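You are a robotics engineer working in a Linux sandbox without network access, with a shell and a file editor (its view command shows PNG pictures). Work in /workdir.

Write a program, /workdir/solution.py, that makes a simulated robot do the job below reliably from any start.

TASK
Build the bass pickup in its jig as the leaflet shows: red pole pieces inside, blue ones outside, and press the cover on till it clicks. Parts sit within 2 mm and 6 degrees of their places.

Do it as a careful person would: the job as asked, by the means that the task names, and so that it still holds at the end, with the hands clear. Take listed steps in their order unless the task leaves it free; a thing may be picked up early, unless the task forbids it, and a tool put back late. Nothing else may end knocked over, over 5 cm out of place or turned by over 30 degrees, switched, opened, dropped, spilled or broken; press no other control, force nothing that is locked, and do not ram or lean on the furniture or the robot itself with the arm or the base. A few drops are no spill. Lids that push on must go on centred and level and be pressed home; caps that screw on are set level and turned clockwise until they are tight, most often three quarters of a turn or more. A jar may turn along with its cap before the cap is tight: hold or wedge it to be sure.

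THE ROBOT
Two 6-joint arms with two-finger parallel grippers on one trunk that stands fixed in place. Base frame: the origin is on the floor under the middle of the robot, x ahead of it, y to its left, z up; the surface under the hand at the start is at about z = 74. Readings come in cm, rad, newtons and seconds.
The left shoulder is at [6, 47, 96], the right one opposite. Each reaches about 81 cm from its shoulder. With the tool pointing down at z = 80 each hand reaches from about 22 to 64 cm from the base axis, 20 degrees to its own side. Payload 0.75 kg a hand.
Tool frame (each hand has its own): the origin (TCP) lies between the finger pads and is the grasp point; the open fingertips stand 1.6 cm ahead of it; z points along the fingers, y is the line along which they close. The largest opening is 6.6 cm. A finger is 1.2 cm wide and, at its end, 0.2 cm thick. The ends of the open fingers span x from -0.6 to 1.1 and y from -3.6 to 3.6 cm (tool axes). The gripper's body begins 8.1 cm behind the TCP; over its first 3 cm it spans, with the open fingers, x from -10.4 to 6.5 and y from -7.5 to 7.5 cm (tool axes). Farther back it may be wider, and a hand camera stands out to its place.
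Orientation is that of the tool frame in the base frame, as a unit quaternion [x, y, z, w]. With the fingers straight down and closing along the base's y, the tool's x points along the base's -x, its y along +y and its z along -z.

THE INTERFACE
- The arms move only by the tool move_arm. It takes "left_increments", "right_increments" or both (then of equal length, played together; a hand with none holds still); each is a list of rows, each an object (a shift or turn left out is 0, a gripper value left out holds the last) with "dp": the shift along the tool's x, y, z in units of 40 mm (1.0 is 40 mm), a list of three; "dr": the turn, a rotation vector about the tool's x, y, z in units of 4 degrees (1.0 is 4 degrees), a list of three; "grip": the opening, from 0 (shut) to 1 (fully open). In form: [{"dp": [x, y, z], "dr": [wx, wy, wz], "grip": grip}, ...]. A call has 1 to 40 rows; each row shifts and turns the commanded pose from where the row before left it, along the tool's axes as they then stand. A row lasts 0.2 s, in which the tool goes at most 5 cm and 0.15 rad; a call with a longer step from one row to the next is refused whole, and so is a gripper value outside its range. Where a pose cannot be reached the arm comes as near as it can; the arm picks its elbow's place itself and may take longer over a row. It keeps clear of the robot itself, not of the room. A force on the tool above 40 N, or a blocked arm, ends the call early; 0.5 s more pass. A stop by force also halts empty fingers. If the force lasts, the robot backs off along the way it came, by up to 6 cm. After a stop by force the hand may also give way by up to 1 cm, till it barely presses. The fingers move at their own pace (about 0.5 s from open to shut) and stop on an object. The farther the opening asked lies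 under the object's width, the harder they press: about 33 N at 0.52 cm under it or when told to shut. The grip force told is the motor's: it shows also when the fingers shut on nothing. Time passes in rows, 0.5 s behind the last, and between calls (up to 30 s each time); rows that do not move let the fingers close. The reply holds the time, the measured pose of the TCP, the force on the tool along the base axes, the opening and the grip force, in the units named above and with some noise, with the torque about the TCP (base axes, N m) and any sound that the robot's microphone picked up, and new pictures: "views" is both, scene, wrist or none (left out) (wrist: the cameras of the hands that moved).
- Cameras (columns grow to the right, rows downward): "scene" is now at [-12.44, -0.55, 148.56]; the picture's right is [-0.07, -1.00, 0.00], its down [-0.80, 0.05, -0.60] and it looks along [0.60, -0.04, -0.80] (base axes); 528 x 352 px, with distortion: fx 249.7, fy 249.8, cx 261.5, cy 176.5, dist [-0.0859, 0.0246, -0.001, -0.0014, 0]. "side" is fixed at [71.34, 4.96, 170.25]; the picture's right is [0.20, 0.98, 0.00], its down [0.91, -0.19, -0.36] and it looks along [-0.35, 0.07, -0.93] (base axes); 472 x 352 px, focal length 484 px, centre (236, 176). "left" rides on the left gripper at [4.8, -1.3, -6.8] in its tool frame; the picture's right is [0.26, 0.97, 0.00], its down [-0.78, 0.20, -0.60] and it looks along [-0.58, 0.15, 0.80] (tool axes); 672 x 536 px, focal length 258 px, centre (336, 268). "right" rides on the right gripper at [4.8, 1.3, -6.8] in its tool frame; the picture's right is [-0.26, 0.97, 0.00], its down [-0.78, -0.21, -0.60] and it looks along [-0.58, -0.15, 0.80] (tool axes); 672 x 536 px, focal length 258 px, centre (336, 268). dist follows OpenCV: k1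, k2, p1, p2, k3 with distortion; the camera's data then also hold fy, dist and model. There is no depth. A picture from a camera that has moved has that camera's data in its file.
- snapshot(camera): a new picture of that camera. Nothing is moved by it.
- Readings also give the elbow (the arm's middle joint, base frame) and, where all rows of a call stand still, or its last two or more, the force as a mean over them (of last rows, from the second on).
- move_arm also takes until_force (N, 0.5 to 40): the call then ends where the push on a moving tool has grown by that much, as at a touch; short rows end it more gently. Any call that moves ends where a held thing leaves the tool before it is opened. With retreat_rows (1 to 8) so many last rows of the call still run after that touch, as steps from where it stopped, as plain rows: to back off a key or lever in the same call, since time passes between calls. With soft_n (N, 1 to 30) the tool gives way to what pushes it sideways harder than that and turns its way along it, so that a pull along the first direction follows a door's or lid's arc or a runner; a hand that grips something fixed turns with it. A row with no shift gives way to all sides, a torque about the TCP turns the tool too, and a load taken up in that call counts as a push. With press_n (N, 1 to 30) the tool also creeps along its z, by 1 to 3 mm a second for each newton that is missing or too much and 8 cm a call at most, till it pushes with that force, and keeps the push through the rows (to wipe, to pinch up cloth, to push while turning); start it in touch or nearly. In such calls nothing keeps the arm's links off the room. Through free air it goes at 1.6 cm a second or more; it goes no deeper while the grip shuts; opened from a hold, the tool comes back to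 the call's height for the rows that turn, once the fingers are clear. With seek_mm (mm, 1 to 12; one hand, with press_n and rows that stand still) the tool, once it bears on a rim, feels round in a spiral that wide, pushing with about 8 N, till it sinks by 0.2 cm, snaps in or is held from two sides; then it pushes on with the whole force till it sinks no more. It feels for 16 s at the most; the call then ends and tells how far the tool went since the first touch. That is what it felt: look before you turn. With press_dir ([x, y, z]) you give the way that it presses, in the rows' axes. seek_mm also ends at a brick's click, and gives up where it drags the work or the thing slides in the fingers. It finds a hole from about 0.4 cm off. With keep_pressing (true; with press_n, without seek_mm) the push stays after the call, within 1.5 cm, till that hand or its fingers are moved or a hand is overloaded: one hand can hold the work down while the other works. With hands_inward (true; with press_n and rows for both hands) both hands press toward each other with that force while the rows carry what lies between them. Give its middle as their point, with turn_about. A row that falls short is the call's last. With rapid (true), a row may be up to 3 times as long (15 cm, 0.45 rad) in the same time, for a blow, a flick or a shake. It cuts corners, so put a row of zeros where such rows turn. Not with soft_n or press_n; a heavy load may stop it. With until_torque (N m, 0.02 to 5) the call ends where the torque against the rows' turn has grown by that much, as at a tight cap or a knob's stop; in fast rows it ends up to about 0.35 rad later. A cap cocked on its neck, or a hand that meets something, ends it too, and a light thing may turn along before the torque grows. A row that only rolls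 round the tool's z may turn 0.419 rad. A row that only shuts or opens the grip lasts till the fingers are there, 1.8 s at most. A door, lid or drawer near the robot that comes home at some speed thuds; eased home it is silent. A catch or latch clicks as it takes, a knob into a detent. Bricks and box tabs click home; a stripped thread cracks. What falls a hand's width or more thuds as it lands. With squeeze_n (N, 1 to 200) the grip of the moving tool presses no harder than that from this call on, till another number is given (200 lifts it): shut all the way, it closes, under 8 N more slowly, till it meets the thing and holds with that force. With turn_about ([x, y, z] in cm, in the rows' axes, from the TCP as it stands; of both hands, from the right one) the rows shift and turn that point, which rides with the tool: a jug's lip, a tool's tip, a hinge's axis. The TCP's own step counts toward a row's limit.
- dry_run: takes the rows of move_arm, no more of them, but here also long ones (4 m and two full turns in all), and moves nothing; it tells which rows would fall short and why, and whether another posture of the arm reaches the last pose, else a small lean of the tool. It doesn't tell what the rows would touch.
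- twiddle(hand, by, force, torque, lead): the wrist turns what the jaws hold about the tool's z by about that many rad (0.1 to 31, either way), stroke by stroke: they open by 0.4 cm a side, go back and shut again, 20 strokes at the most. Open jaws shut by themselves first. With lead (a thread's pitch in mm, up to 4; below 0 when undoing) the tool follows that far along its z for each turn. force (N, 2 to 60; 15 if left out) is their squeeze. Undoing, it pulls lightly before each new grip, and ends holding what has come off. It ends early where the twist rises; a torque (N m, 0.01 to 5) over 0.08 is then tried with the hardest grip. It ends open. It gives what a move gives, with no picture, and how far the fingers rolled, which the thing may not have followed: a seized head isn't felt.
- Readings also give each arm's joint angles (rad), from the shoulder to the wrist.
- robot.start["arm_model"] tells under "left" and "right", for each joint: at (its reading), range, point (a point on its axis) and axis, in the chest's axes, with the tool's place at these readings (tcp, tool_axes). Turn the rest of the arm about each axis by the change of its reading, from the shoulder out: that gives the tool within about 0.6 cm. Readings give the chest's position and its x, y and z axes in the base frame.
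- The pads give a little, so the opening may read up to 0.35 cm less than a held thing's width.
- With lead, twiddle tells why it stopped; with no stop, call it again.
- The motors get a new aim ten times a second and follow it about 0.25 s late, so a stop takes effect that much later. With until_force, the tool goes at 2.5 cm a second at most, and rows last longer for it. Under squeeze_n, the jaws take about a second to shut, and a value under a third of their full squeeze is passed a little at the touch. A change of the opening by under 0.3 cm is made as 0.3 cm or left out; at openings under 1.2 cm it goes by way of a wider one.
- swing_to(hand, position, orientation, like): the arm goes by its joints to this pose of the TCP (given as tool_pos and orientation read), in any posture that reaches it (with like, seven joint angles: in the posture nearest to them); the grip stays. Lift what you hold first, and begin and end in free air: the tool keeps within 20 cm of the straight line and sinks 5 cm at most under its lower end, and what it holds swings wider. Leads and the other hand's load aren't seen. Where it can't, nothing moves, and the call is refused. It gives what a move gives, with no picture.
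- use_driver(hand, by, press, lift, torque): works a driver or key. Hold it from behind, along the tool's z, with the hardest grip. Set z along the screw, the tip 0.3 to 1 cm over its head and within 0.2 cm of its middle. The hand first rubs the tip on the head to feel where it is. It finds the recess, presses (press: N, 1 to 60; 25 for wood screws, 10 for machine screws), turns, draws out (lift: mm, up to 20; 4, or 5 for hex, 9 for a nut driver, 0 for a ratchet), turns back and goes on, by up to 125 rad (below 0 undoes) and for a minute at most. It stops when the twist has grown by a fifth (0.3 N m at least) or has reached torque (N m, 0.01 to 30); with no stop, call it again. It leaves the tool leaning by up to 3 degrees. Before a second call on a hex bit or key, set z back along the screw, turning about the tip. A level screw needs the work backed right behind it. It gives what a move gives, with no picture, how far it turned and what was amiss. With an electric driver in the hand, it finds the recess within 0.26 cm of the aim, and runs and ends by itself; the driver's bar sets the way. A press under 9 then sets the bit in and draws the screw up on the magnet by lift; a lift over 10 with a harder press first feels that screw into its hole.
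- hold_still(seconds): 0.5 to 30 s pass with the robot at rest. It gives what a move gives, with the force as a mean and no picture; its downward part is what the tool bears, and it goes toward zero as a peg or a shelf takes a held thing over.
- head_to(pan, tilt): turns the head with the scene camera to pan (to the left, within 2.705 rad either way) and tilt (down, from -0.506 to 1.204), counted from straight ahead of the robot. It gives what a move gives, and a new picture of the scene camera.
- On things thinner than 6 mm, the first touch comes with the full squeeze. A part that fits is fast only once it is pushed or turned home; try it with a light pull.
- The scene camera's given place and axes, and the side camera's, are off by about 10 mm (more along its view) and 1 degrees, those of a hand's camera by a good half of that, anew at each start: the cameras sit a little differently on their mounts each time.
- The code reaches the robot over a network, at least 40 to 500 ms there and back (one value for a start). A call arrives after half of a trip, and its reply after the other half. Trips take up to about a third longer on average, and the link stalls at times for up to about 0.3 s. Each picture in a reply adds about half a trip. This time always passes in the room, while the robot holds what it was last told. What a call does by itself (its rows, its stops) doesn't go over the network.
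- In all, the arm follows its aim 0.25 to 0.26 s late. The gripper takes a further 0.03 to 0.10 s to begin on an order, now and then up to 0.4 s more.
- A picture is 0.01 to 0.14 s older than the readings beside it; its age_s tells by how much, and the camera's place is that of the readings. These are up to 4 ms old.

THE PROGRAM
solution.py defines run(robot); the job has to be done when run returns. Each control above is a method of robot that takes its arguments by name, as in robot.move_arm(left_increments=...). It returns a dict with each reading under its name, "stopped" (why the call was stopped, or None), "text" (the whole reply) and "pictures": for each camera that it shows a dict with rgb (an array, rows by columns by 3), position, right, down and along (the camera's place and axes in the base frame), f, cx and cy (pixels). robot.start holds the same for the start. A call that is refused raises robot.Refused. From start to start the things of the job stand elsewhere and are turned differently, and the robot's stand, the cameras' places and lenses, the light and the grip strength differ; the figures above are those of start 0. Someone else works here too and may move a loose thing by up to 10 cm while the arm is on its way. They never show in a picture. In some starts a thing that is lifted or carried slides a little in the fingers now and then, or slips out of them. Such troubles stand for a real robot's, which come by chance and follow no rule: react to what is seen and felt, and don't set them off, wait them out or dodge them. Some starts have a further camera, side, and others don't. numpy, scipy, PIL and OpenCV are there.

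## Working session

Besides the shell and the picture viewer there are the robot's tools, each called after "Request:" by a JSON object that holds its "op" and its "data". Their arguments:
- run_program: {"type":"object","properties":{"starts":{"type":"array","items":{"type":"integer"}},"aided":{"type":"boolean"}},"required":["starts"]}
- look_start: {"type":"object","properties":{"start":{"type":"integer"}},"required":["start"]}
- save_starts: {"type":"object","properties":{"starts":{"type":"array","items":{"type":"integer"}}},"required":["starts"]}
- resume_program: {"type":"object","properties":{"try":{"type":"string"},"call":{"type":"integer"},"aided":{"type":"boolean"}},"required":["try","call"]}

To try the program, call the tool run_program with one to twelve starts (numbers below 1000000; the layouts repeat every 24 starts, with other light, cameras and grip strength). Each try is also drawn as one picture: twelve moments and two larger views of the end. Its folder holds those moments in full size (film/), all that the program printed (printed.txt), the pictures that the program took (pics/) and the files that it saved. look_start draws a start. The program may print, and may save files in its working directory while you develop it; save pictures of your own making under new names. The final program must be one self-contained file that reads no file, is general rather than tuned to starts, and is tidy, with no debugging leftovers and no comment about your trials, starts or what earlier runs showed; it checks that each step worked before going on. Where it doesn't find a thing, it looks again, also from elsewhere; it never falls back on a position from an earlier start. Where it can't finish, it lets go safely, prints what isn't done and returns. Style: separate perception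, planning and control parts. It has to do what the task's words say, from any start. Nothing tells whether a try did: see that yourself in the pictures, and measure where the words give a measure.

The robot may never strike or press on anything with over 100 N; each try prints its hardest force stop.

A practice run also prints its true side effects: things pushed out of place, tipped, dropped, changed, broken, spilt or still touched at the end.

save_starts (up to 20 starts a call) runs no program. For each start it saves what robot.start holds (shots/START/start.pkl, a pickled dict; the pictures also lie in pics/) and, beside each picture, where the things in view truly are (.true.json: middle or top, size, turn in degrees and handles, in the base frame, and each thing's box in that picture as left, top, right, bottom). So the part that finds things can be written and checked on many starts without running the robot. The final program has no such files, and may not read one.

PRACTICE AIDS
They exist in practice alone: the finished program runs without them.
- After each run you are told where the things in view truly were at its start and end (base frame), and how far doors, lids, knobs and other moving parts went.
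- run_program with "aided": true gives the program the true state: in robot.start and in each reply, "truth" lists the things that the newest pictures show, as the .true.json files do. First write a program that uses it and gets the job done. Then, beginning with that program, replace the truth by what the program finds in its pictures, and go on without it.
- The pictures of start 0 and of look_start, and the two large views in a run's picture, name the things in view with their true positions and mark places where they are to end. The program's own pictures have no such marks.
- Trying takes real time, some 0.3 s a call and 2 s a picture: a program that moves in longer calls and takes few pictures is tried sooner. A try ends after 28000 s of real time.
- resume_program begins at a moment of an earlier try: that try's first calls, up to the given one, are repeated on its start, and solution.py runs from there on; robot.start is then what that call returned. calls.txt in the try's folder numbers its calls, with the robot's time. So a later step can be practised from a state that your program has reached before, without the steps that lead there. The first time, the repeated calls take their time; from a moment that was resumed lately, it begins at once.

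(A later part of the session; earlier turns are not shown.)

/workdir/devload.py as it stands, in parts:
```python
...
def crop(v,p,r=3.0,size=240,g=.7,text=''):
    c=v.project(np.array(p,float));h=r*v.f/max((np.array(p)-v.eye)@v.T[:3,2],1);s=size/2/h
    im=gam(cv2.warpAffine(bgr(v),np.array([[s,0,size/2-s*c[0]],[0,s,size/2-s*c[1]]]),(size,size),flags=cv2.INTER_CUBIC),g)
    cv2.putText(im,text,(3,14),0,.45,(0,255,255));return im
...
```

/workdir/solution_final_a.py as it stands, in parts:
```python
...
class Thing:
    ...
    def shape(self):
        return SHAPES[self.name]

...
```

Request:
{"op": "run_program", "data": {"starts": [200,201,202,203,204,205,206,207,208,209]}}

```text
start 200: the program ran to its end; ended at 853 s after 556 calls; force stops 0; side effects: none; picture: runs/033_start200/film.png
truly, at the start (base frame, cm): cream coil middle [52.6, -21.5, 74.6], turned 12.0 degrees; black coil middle [46.7, -28.4, 74.6], turned 21.0 degrees; tall red pole piece middle [42.3, 33.2, 75.0], turned 113.0 degrees; tall red pole piece middle [59.2, 14.8, 75.0], turned -158.0 degrees; tall red pole piece middle [60.2, 6.4, 75.0], turned 13.0 degrees; tall red pole piece middle [58.5, 19.4, 75.0], turned -80.0 degrees; short blue pole piece middle [34.6, 15.9, 74.9], turned 154.0 degrees; short blue pole piece middle [44.5, 30.0, 74.9], turned 68.0 degrees; short blue pole piece middle [61.2, 10.4, 74.9], turned 102.0 degrees; short blue pole piece middle [43.0, 17.1, 74.9], turned 34.0 degrees; pickup cover middle [39.4, 5.7, 74.9], turned 132.0 degrees; pickup baseplate middle [52.0, 5.0, 76.0], turned -90.0 degrees
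truly, at the end (base frame, cm): cream coil middle [51.0, 4.9, 76.3], turned 90.0 degrees; black coil middle [53.2, 4.9, 76.3], turned 90.0 degrees; tall red pole piece middle [53.2, 5.9, 76.7], turned -79.0 degrees; tall red pole piece middle [53.2, 4.0, 76.7], turned -169.0 degrees; tall red pole piece middle [51.0, 4.0, 76.7], turned 42.0 degrees; tall red pole piece middle [51.0, 5.9, 76.7], turned -79.0 degrees; short blue pole piece middle [51.0, 7.8, 76.6], turned -30.0 degrees; short blue pole piece middle [53.2, 7.8, 76.6], turned -113.0 degrees; short blue pole piece middle [51.0, 2.1, 76.6], turned 163.0 degrees; short blue pole piece middle [53.2, 2.1, 76.6], turned -162.0 degrees; pickup cover middle [52.1, 4.9, 76.6], turned -90.0 degrees; red scrap tray middle [46.0, -56.8, 75.4], turned -90.0 degrees; thumb nut middle [45.7, -72.2, 88.2], turned -90.0 degrees; silver-topped valve middle [45.7, -77.6, 81.1], turned -90.0 degrees; valve cage middle [45.7, -80.0, 82.6], turned -90.0 degrees
The pickup is built and its cover has clicked home.

start 201: the program ran to its end; ended at 859 s after 548 calls; force stops 0; side effects: none; picture: runs/033_start201/film.png
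truly, at the start (base frame, cm): cream coil middle [36.7, -3.1, 74.6], turned 7.0 degrees; black coil middle [54.2, -23.4, 74.6], turned -162.0 degrees; tall red pole piece middle [39.2, 23.7, 75.0], turned 175.0 degrees; tall red pole piece middle [64.3, 15.9, 75.0], turned -134.0 degrees; tall red pole piece middle [43.7, 28.7, 75.0], turned 176.0 degrees; tall red pole piece middle [46.2, 20.1, 75.0], turned 119.0 degrees; short blue pole piece middle [43.5, -6.2, 74.9], turned 75.0 degrees; short blue pole piece middle [46.0, -15.6, 74.9], turned 64.0 degrees; short blue pole piece middle [44.6, 7.8, 74.9], turned -61.0 degrees; short blue pole piece middle [70.3, 17.6, 74.9], turned 75.0 degrees; pickup cover middle [53.2, -36.5, 74.9], turned 72.0 degrees; pickup baseplate middle [52.0, 0.0, 76.0], turned -90.0 degrees
truly, at the end (base frame, cm): cream coil middle [50.8, -0.1, 76.3], turned -91.0 degrees; black coil middle [53.1, -0.1, 76.3], turned -91.0 degrees; tall red pole piece middle [50.8, 0.9, 76.7], turned -79.0 degrees; tall red pole piece middle [53.1, -1.0, 76.7], turned -167.0 degrees; tall red pole piece middle [53.1, 0.9, 76.7], turned -80.0 degrees; tall red pole piece middle [50.8, -1.0, 76.7], turned 121.0 degrees; short blue pole piece middle [53.0, -2.9, 76.6], turned 122.0 degrees; short blue pole piece middle [50.8, -2.9, 76.6], turned 168.0 degrees; short blue pole piece middle [53.1, 2.8, 76.6], turned 59.0 degrees; short blue pole piece middle [50.9, 2.8, 76.6], turned 123.0 degrees; pickup cover middle [51.9, -0.1, 76.6], turned -91.0 degrees; red scrap tray middle [46.0, -61.8, 75.4], turned -90.0 degrees; thumb nut middle [45.7, -77.2, 88.2], turned -90.0 degrees
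The pickup is built and its cover has clicked home.

start 202: the program ran to its end; ended at 841 s after 558 calls; force stops 0; side effects: none; picture: runs/033_start202/film.png
truly, at the start (base frame, cm): cream coil middle [62.1, -20.5, 74.6], turned 100.0 degrees; black coil middle [37.7, -15.3, 74.6], turned -86.0 degrees; tall red pole piece middle [44.9, 21.6, 75.0], turned 174.0 degrees; tall red pole piece middle [41.5, -12.1, 75.0], turned 155.0 degrees; tall red pole piece middle [44.7, 10.9, 75.0], turned -115.0 degrees; tall red pole piece middle [45.5, -7.4, 75.0], turned -162.0 degrees; short blue pole piece middle [36.1, 5.3, 74.9], turned -13.0 degrees; short blue pole piece middle [57.7, 7.8, 74.9], turned 104.0 degrees; short blue pole piece middle [40.3, 14.6, 74.9], turned 156.0 degrees; short blue pole piece middle [44.4, 30.8, 74.9], turned 50.0 degrees; pickup cover middle [33.6, -27.3, 74.9], turned -27.0 degrees; pickup baseplate middle [52.0, 0.0, 76.0], turned -90.0 degrees
truly, at the end (base frame, cm): cream coil middle [50.8, 0.0, 76.3], turned 89.0 degrees; black coil middle [53.0, 0.0, 76.3], turned -90.0 degrees; tall red pole piece middle [53.1, 1.0, 76.7], turned -22.0 degrees; tall red pole piece middle [50.8, -0.9, 76.7], turned -54.0 degrees; tall red pole piece middle [50.8, 1.0, 76.7], turned -37.0 degrees; tall red pole piece middle [53.1, -0.9, 76.7], turned -56.0 degrees; short blue pole piece middle [53.0, -2.8, 76.6], turned 6.0 degrees; short blue pole piece middle [50.8, -2.8, 76.6], turned -165.0 degrees; short blue pole piece middle [53.1, 2.9, 76.6], turned -38.0 degrees; short blue pole piece middle [50.8, 2.9, 76.6], turned -145.0 degrees; pickup cover middle [51.9, 0.0, 76.6], turned -91.0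 degrees; red scrap tray middle [46.0, -61.8, 75.4], turned -90.0 degrees; thumb nut middle [45.7, -77.2, 88.2], turned -90.0 degrees
The pickup is built and its cover has clicked home.

start 203: the program ran to its end; ended at 905 s after 576 calls; force stops 0; side effects: none; picture: runs/033_start203/film.png
truly, at the start (base frame, cm): cream coil middle [42.2, 15.7, 74.6], turned -63.0 degrees; black coil middle [34.5, 6.1, 74.6], turned -93.0 degrees; tall red pole piece middle [30.6, 20.2, 75.0], turned 31.0 degrees; tall red pole piece middle [60.5, 16.2, 75.0], turned 63.0 degrees; tall red pole piece middle [48.8, 18.7, 75.0], turned -23.0 degrees; tall red pole piece middle [43.4, 34.2, 75.0], turned 30.0 degrees; short blue pole piece middle [33.7, 26.5, 74.9], turned -149.0 degrees; short blue pole piece middle [41.7, 26.4, 74.9], turned 62.0 degrees; short blue pole piece middle [30.3, 32.8, 74.9], turned 3.0 degrees; pickup cover middle [45.2, -20.2, 74.9], turned 156.0 degrees; pickup baseplate middle [52.0, 10.0, 76.0], turned -90.0 degrees
truly, at the end (base frame, cm): cream coil middle [50.9, 9.9, 76.3], turned 90.0 degrees; black coil middle [53.2, 9.9, 76.3], turned -91.0 degrees; tall red pole piece middle [50.9, 10.9, 76.7], turned 122.0 degrees; tall red pole piece middle [50.9, 9.0, 76.7], turned -27.0 degrees; tall red pole piece middle [53.2, 10.8, 76.7], turned 77.0 degrees; tall red pole piece middle [53.1, 8.9, 76.7], turned 121.0 degrees; short blue pole piece middle [51.0, 12.8, 76.6], turned -86.0 degrees; short blue pole piece middle [53.2, 12.8, 76.6], turned 150.0 degrees; short blue pole piece middle [50.9, 7.1, 76.6], turned 147.0 degrees; short blue pole piece middle [53.1, 7.1, 76.6], turned 111.0 degrees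; pickup cover middle [52.0, 9.9, 76.6], turned -90.0 degrees; red scrap tray middle [46.0, -51.8, 75.4], turned -90.0 degrees; thumb nut middle [45.7, -67.2, 88.2], turned -90.0 degrees; silver-topped valve middle [45.7, -72.6, 81.1], turned -90.0 degrees; valve cage middle [45.7, -75.0, 82.6], turned -90.0 degrees; silver-topped valve middle [45.7, -77.4, 81.1], turned -90.0 degrees
The pickup is built and its cover has clicked home.

start 204: the program ran to its end; ended at 1060 s after 548 calls; force stops 0; side effects: none; picture: runs/033_start204/film.png
truly, at the start (base frame, cm): cream coil middle [40.4, -6.4, 74.6], turned -3.0 degrees; black coil middle [62.8, -3.3, 74.6], turned -119.0 degrees; tall red pole piece middle [61.4, 14.7, 75.0], turned -75.0 degrees; tall red pole piece middle [48.7, 30.4, 75.0], turned 52.0 degrees; tall red pole piece middle [59.1, 31.3, 75.0], turned 30.0 degrees; tall red pole piece middle [62.4, 5.4, 75.0], turned 65.0 degrees; short blue pole piece middle [44.1, 10.6, 74.9], turned 68.0 degrees; short blue pole piece middle [41.0, 9.3, 74.9], turned 160.0 degrees; short blue pole piece middle [33.0, 15.9, 74.9], turned -46.0 degrees; short blue pole piece middle [43.3, 24.4, 74.9], turned 36.0 degrees; pickup cover middle [37.6, -28.3, 74.9], turned 136.0 degrees; pickup baseplate middle [52.0, 0.0, 76.0], turned -90.0 degrees
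truly, at the end (base frame, cm): cream coil middle [50.9, 0.0, 76.3], turned 90.0 degrees; black coil middle [53.1, 0.0, 76.3], turned -90.0 degrees; tall red pole piece middle [50.9, 1.0, 76.7], turned -82.0 degrees; tall red pole piece middle [53.2, -0.9, 76.7], turned -160.0 degrees; tall red pole piece middle [53.2, 1.0, 76.7], turned 120.0 degrees; tall red pole piece middle [50.9, -0.9, 76.7], turned 79.0 degrees; short blue pole piece middle [50.9, -2.9, 76.6], turned -11.0 degrees; short blue pole piece middle [53.1, -2.8, 76.6], turned 144.0 degrees; short blue pole piece middle [50.9, 2.8, 76.6], turned 118.0 degrees; short blue pole piece middle [53.1, 2.9, 76.6], turned -160.0 degrees; pickup cover middle [52.0, 0.0, 76.6], turned -90.0 degrees; red scrap tray middle [46.0, -61.8, 75.4], turned -90.0 degrees; thumb nut middle [45.7, -77.2, 88.2], turned -90.0 degrees
The pickup is built and its cover has clicked home.

start 205: the program ran to its end; ended at 939 s after 582 calls; force stops 0; side effects: none; picture: runs/033_start205/film.png
truly, at the start (base frame, cm): cream coil middle [32.8, -15.7, 74.6], turned -41.0 degrees; black coil middle [41.3, 8.9, 74.6], turned -169.0 degrees; tall red pole piece middle [37.6, 28.7, 75.0], turned 58.0 degrees; tall red pole piece middle [42.7, -1.8, 75.0], turned -86.0 degrees; tall red pole piece middle [38.4, 1.0, 75.0], turned 112.0 degrees; tall red pole piece middle [57.1, 17.9, 75.0], turned 86.0 degrees; short blue pole piece middle [52.9, 33.5, 74.9], turned -56.0 degrees; short blue pole piece middle [61.6, 25.7, 74.9], turned -19.0 degrees; short blue pole piece middle [55.5, -15.7, 74.9], turned -12.0 degrees; short blue pole piece middle [38.1, -7.2, 74.9], turned -169.0 degrees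; pickup cover middle [46.9, -17.7, 74.9], turned 133.0 degrees; pickup baseplate middle [52.0, 0.0, 76.0], turned -90.0 degrees; pickup leaflet middle [78.2, 6.1, 87.3], turned -103.0 degrees
truly, at the end (base frame, cm): cream coil middle [50.8, -0.1, 76.3], turned -89.0 degrees; black coil middle [53.1, 0.0, 76.3], turned 90.0 degrees; tall red pole piece middle [50.8, -1.0, 76.7], turned 146.0 degrees; tall red pole piece middle [53.1, -1.0, 76.7], turned 1.0 degrees; tall red pole piece middle [53.1, 0.9, 76.7], turned -169.0 degrees; tall red pole piece middle [50.8, 0.9, 76.7], turned 101.0 degrees; short blue pole piece middle [50.8, 2.8, 76.6], turned 109.0 degrees; short blue pole piece middle [50.9, -2.9, 76.6], turned 41.0 degrees; short blue pole piece middle [53.1, -2.9, 76.6], turned 35.0 degrees; short blue pole piece middle [53.0, 2.8, 76.6], turned -99.0 degrees; pickup cover middle [52.0, -0.1, 76.6], turned -89.0 degrees; red scrap tray middle [46.0, -61.8, 75.4], turned -90.0 degrees
The pickup is built and its cover has clicked home.

start 206: the program ran to its end; ended at 1003 s after 538 calls; force stops 0; side effects: none; picture: runs/033_start206/film.png
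truly, at the start (base frame, cm): cream coil middle [29.9, -5.7, 74.6], turned -102.0 degrees; black coil middle [60.0, -21.2, 74.6], turned -113.0 degrees; tall red pole piece middle [61.4, -9.0, 75.0], turned -126.0 degrees; tall red pole piece middle [55.7, 36.5, 75.0], turned -24.0 degrees; tall red pole piece middle [43.7, 17.3, 75.0], turned -114.0 degrees; tall red pole piece middle [45.5, -15.9, 75.0], turned -56.0 degrees; short blue pole piece middle [43.4, 5.1, 74.9], turned 178.0 degrees; short blue pole piece middle [38.2, -5.6, 74.9], turned 5.0 degrees; short blue pole piece middle [60.0, 9.8, 74.9], turned 165.0 degrees; short blue pole piece middle [35.1, 5.2, 74.9], turned 134.0 degrees; pickup cover middle [53.1, -37.4, 74.9], turned 64.0 degrees; pickup baseplate middle [52.0, 0.0, 76.0], turned -90.0 degrees
truly, at the end (base frame, cm): cream coil middle [50.9, 0.0, 76.3], turned -89.0 degrees; black coil middle [53.2, 0.1, 76.3], turned -89.0 degrees; tall red pole piece middle [50.9, -0.9, 76.7], turned -68.0 degrees; tall red pole piece middle [53.2, 1.0, 76.7], turned 80.0 degrees; tall red pole piece middle [50.9, 1.0, 76.7], turned -10.0 degrees; tall red pole piece middle [53.2, -0.9, 76.7], turned 77.0 degrees; short blue pole piece middle [50.9, 2.9, 76.6], turned -61.0 degrees; short blue pole piece middle [53.1, 2.9, 76.6], turned 92.0 degrees; short blue pole piece middle [50.9, -2.8, 76.6], turned -149.0 degrees; short blue pole piece middle [53.2, -2.8, 76.6], turned 147.0 degrees; pickup cover middle [52.0, 0.0, 76.6], turned 91.0 degrees; red scrap tray middle [46.0, -61.8, 75.4], turned -90.0 degrees; thumb nut middle [45.7, -77.2, 88.2], turned -90.0 degrees
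The pickup is built and its cover has clicked home.

start 207: the program ran to its end; ended at 1213 s after 694 calls; force stops 0; side effects: none; picture: runs/033_start207/film.png
truly, at the start (base frame, cm): cream coil middle [45.6, -8.5, 74.6], turned -57.0 degrees; black coil middle [66.8, 18.8, 74.6], turned -88.0 degrees; tall red pole piece middle [63.8, 25.6, 75.0], turned -79.0 degrees; tall red pole piece middle [32.8, 18.2, 75.0], turned 38.0 degrees; tall red pole piece middle [41.7, 3.2, 75.0], turned 75.0 degrees; short blue pole piece middle [40.4, 14.4, 74.9], turned 41.0 degrees; short blue pole piece middle [64.3, 3.2, 74.9], turned -102.0 degrees; short blue pole piece middle [53.2, -9.6, 74.9], turned 161.0 degrees; short blue pole piece middle [63.7, 32.4, 74.9], turned -148.0 degrees; pickup cover middle [61.9, -30.5, 74.9], turned 173.0 degrees; pickup baseplate middle [57.0, 5.0, 76.0], turned -90.0 degrees
truly, at the end (base frame, cm): cream coil middle [55.9, 5.0, 76.3], turned -89.0 degrees; black coil middle [58.1, 5.0, 76.3], turned -90.0 degrees; tall red pole piece middle [58.1, 5.9, 76.7], turned 57.0 degrees; tall red pole piece middle [55.8, 5.9, 76.7], turned -79.0 degrees; tall red pole piece middle [55.8, 4.0, 76.7], turned -142.0 degrees; tall red pole piece middle [58.0, 4.0, 76.7], turned -168.0 degrees; short blue pole piece middle [55.8, 7.8, 76.6], turned 155.0 degrees; short blue pole piece middle [55.9, 2.1, 76.6], turned -119.0 degrees; short blue pole piece middle [58.1, 2.1, 76.6], turned -140.0 degrees; short blue pole piece middle [58.1, 7.8, 76.6], turned -91.0 degrees; pickup cover middle [57.0, 5.0, 76.6], turned -89.0 degrees; red scrap tray middle [51.0, -56.8, 75.4], turned -90.0 degrees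; thumb nut middle [50.7, -72.2, 88.2], turned -90.0 degrees
Trying again: the fingers did not close on the cream coil.
The pickup is built and its cover has clicked home.

start 208: the program ran to its end; ended at 813 s after 500 calls; force stops 0; side effects: none; picture: runs/033_start208/film.png
truly, at the start (base frame, cm): cream coil middle [38.8, 4.1, 74.6], turned 74.0 degrees; black coil middle [33.3, -16.7, 74.6], turned 145.0 degrees; tall red pole piece middle [45.7, 28.2, 75.0], turned 41.0 degrees; tall red pole piece middle [48.5, 28.4, 75.0], turned 150.0 degrees; tall red pole piece middle [40.3, -2.9, 75.0], turned -7.0 degrees; tall red pole piece middle [44.9, 21.4, 75.0], turned 51.0 degrees; short blue pole piece middle [68.7, 21.8, 74.9], turned -5.0 degrees; short blue pole piece middle [61.3, 15.9, 74.9], turned 78.0 degrees; short blue pole piece middle [59.4, -10.3, 74.9], turned 170.0 degrees; short blue pole piece middle [60.6, 24.5, 74.9], turned 82.0 degrees; pickup cover middle [40.9, -30.8, 74.9], turned -140.0 degrees; pickup baseplate middle [52.0, 0.0, 76.0], turned -90.0 degrees
truly, at the end (base frame, cm): cream coil middle [50.9, 0.0, 76.3], turned 90.0 degrees; black coil middle [53.1, 0.0, 76.3], turned 90.0 degrees; tall red pole piece middle [50.9, -0.9, 76.7], turned 128.0 degrees; tall red pole piece middle [50.9, 1.0, 76.7], turned -104.0 degrees; tall red pole piece middle [53.1, -0.9, 76.7], turned 101.0 degrees; tall red pole piece middle [53.1, 1.0, 76.7], turned -146.0 degrees; short blue pole piece middle [50.9, -2.9, 76.6], turned -97.0 degrees; short blue pole piece middle [53.1, 2.9, 76.6], turned 124.0 degrees; short blue pole piece middle [53.1, -2.8, 76.6], turned 123.0 degrees; short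 blue pole piece middle [50.9, 2.9, 76.6], turned 156.0 degrees; pickup cover middle [52.0, 0.0, 76.6], turned 90.0 degrees; red scrap tray middle [46.0, -61.8, 75.4], turned -90.0 degrees; thumb nut middle [45.7, -77.2, 88.2], turned -90.0 degrees
The pickup is built and its cover has clicked home.

start 209: the program ran to its end; ended at 972 s after 694 calls; force stops 0; side effects: none; picture: runs/033_start209/film.png
truly, at the start (base frame, cm): cream coil middle [59.4, 18.1, 74.6], turned 86.0 degrees; black coil middle [57.2, -33.8, 74.6], turned -98.0 degrees; tall red pole piece middle [40.7, 10.7, 75.0], turned -80.0 degrees; tall red pole piece middle [36.7, -0.6, 75.0], turned -47.0 degrees; tall red pole piece middle [52.1, 25.6, 75.8], turned -153.0 degrees; tall red pole piece middle [51.9, -12.8, 75.0], turned -160.0 degrees; short blue pole piece middle [42.2, 21.3, 74.9], turned 127.0 degrees; short blue pole piece middle [60.3, 7.7, 74.9], turned -60.0 degrees; short blue pole piece middle [44.2, -5.6, 74.9], turned -178.0 degrees; short blue pole piece middle [47.8, 27.0, 74.5], turned 175.0 degrees; pickup cover middle [45.4, -21.4, 74.9], turned -145.0 degrees; pickup baseplate middle [52.0, 0.0, 76.0], turned -90.0 degrees
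truly, at the end (base frame, cm): cream coil middle [50.9, 0.0, 76.3], turned 90.0 degrees; black coil middle [53.1, 0.0, 76.3], turned -90.0 degrees; tall red pole piece middle [50.9, 0.9, 76.7], turned 9.0 degrees; tall red pole piece middle [53.1, 0.9, 76.7], turned 74.0 degrees; tall red pole piece middle [50.9, -1.0, 76.7], turned -101.0 degrees; tall red pole piece middle [53.1, -1.0, 76.7], turned -55.0 degrees; short blue pole piece middle [50.9, -2.9, 76.6], turned 54.0 degrees; pickup cover middle [52.0, 0.0, 76.6], turned 90.0 degrees; red scrap tray middle [46.0, -61.8, 75.4], turned -90.0 degrees; thumb nut middle [45.7, -77.2, 88.2], turned -90.0 degrees
The pickup is built and its cover has clicked home.
```

View /workdir/runs/033_start209/film.png

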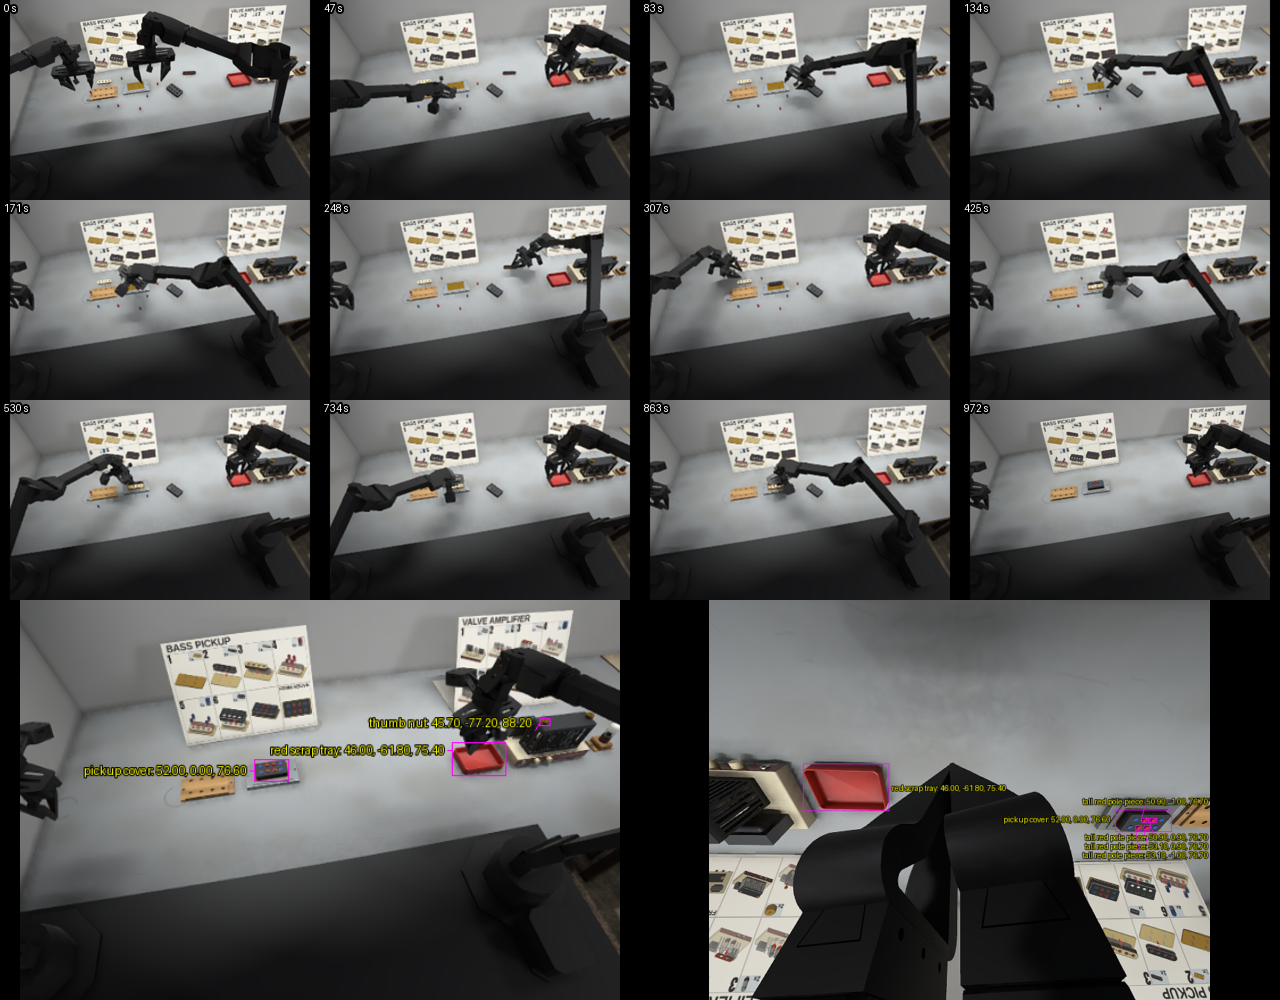

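```bash
cd /workdir && ls runs/033_start209 runs/033_start209/film | head -40; ls runs/033_start209/pics | tail -8; cat runs/033_start209/printed.txt; tail -5 runs/033_start209/calls.txt | cut -c1-300
```

```text
runs/033_start209:
calls.txt
film
film.png
pics
printed.txt
solution.py

runs/033_start209/film:
00_0s.png
01_47s.png
02_83s.png
03_134s.png
04_171s.png
05_248s.png
06_307s.png
07_425s.png
08_530s.png
09_734s.png
10_863s.png
11_972s.png
674_right.json
674_right.png
688_right.json
688_right.png
708_right.json
708_right.png
712_right.json
712_right.png
The pickup is built and its cover has clicked home.
690 961.6 s move_arm
691 962.9 s move_arm
692 964.5 s move_arm
693 966.7 s move_arm
694 972.1 s move_arm
```

```bash
cd /workdir && cat > endsheet.py <<'EOF'
import sys,glob,json,os
import numpy as np
from PIL import Image,ImageDraw
# crop of the last hand picture round the jig, for each run of a batch
runs=sorted(glob.glob(f'runs/{sys.argv[1]}_start*'))
J={15:(57,5)}
tiles=[]
for r in runs:
    p=sorted(glob.glob(r+'/pics/*.png'),key=lambda s:int(os.path.basename(s).split('_')[0]))[-1]
    im=Image.open(p).convert('RGB'); a=np.asarray(im).astype(float)
    red=(a[...,0]>1.5*a[...,1]+10)&(a[...,0]>1.3*a[...,2]); blue=(a[...,2]>1.35*a[...,0]+10)&(a[...,2]>1.1*a[...,1])
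    from scipy.ndimage import gaussian_filter as g
    c=json.load(open(p[:-4]+'.json'))
    s=g(red*1.0,14)*g(blue*1.0,14)
    # only below the horizon and near the jig
    yy,xx=np.mgrid[:a.shape[0],:a.shape[1]]
    ray=((xx-c['cx'])/c['f'])[...,None]*np.array(c['right'])+((yy-c['cy'])/c['f'])[...,None]*np.array(c['down'])+np.array(c['along'])
    P=np.array(c['position'])+ray*((77.5-c['position'][2])/np.minimum(ray[...,2:],-1e-3))
    s*= (abs(P[...,0]-53)<8)&(abs(P[...,1]-4)<14)
    y,x=np.unravel_index(s.argmax(),s.shape)
    t=im.crop((x-90,y-70,x+90,y+70)).resize((360,280),Image.LANCZOS)
    ImageDraw.Draw(t).text((4,4),r.split('_')[-1],fill=(255,255,0)); tiles.append(t)
W=4;S=Image.new('RGB',(360*W,280*((len(tiles)+W-1)//W)))
for i,t in enumerate(tiles):S.paste(t,(360*(i%W),280*(i//W)))
S.save(f'pics/end_{sys.argv[1]}.png')
EOF
python3 endsheet.py 033
```

```text
(no output)
```

View /workdir/pics/end_033.png

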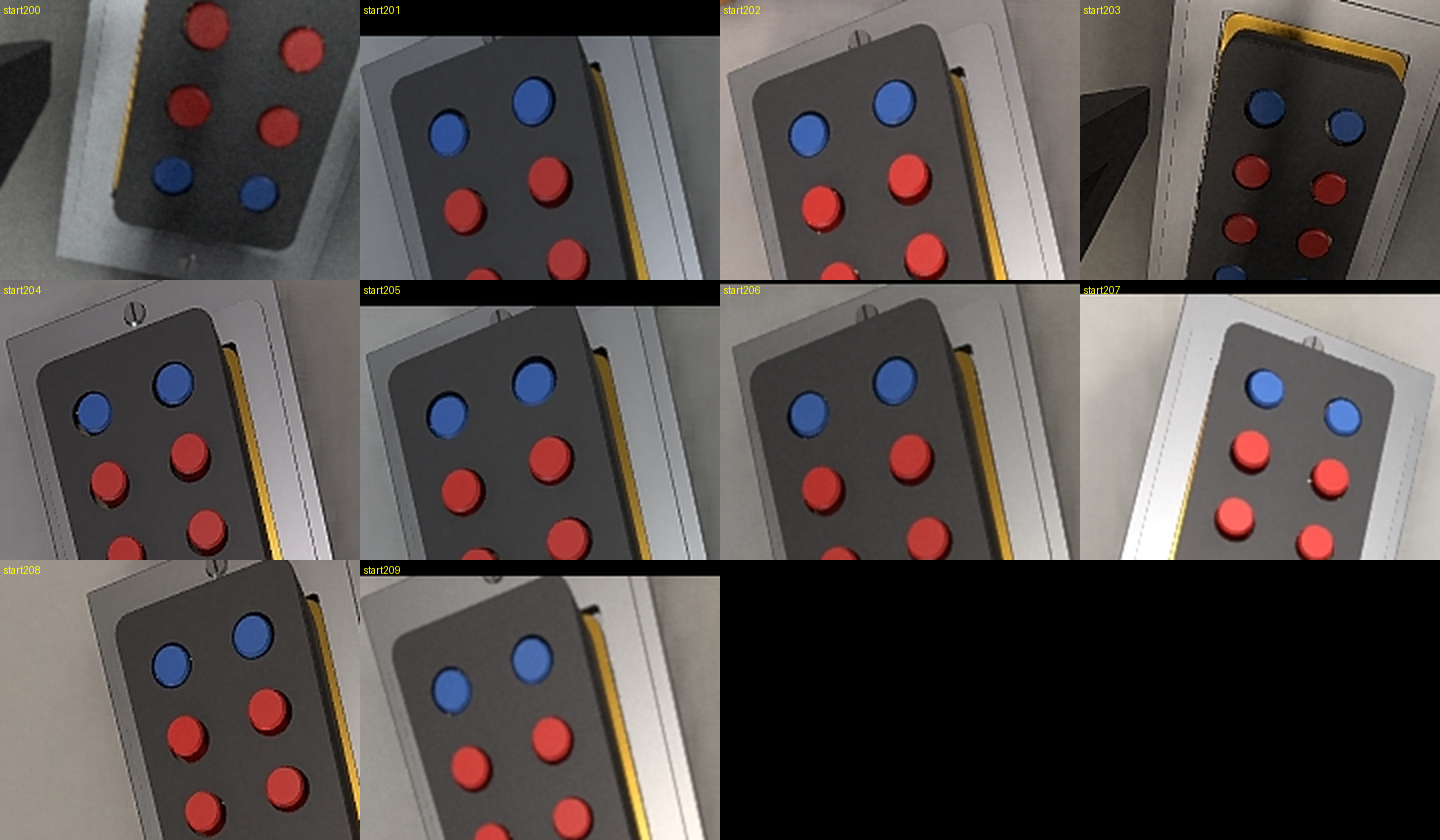

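```bash
cd /workdir && ls runs/033_start207/pics/*.png | xargs -n1 basename | sort -n | tr '\n' ' '; echo; awk '{print $1,$2,$4,$5,$6,$7}' runs/033_start207/calls.txt | sed -n 1,5p; grep -c . runs/033_start207/calls.txt; grep -n -v "move_arm$" runs/033_start207/calls.txt | head
```

```text
000_left.png 000_right.png 000_scene.png 000_side.png 004_left.png 007_left.png 011_left.png 015_left.png 019_left.png 023_left.png 026_left.png 028_left.png 031_left.png 036_right.png 039_right.png 043_right.png 047_right.png 051_right.png 053_right.png 058_right.png 060_right.png 063_right.png 066_right.png 069_right.png 072_right.png 074_right.png 078_left.png 080_left.png 084_left.png 086_left.png 089_left.png 091_left.png 113_left.png 130_left.png 133_left.png 153_left.png 169_left.png 172_left.png 186_left.png 197_left.png 202_left.png 205_right.png 207_right.png 228_right.png 246_left.png 248_left.png 267_left.png 269_left.png 271_left.png 291_left.png 307_left.png 311_left.png 313_left.png 315_left.png 332_left.png 348_left.png 353_left.png 355_left.png 357_left.png 371_left.png 389_left.png 393_left.png 397_left.png 399_left.png 413_left.png 437_left.png 441_left.png 443_left.png 445_left.png 464_left.png 481_left.png 485_left.png 488_left.png 490_left.png 507_left.png 527_left.png 531_left.png 535_right.png 537_right.png 546_right.png 566_right.png 571_right.png 574_left.png 576_left.png 594_left.png 615_left.png 619_left.png 622_right.png 624_right.png 642_right.png 655_right.png 659_right.png 662_right.png 664_right.png 680_right.png 697_left.png 699_left.png 714_left.png 728_left.png 732_left.png 
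1 3.5 move_arm   
2 6.4 move_arm   
3 6.7 snapshot   
4 13.7 move_arm   
5 14.0 snapshot   
694
3:3 6.7 s snapshot
5:5 14.0 s snapshot
8:8 25.0 s snapshot
11:11 37.6 s snapshot
14:14 51.8 s snapshot
16:16 60.7 s snapshot
18:18 66.0 s snapshot
20:20 70.3 s snapshot
22:22 77.7 s snapshot
25:25 90.8 s snapshot
```

View /workdir/runs/033_start209/pics/712_right.png

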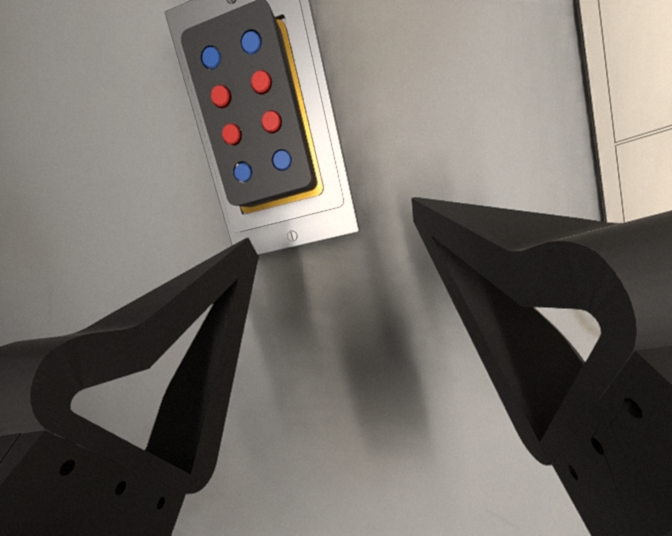

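```bash
cd /workdir && python3 -c "
from PIL import Image,ImageDraw
n=['202_left','205_right','207_right','228_right','246_left','248_left']
S=Image.new('RGB',(448*3,357*2))
for i,k in enumerate(n):
    t=Image.open(f'runs/033_start207/pics/{k}.png').convert('RGB').resize((448,357));ImageDraw.Draw(t).text((4,4),k,fill=(255,255,0));S.paste(t,(448*(i%3),357*(i//3)))
S.save('pics/miss207.png')"
```

```text
(no output)
```

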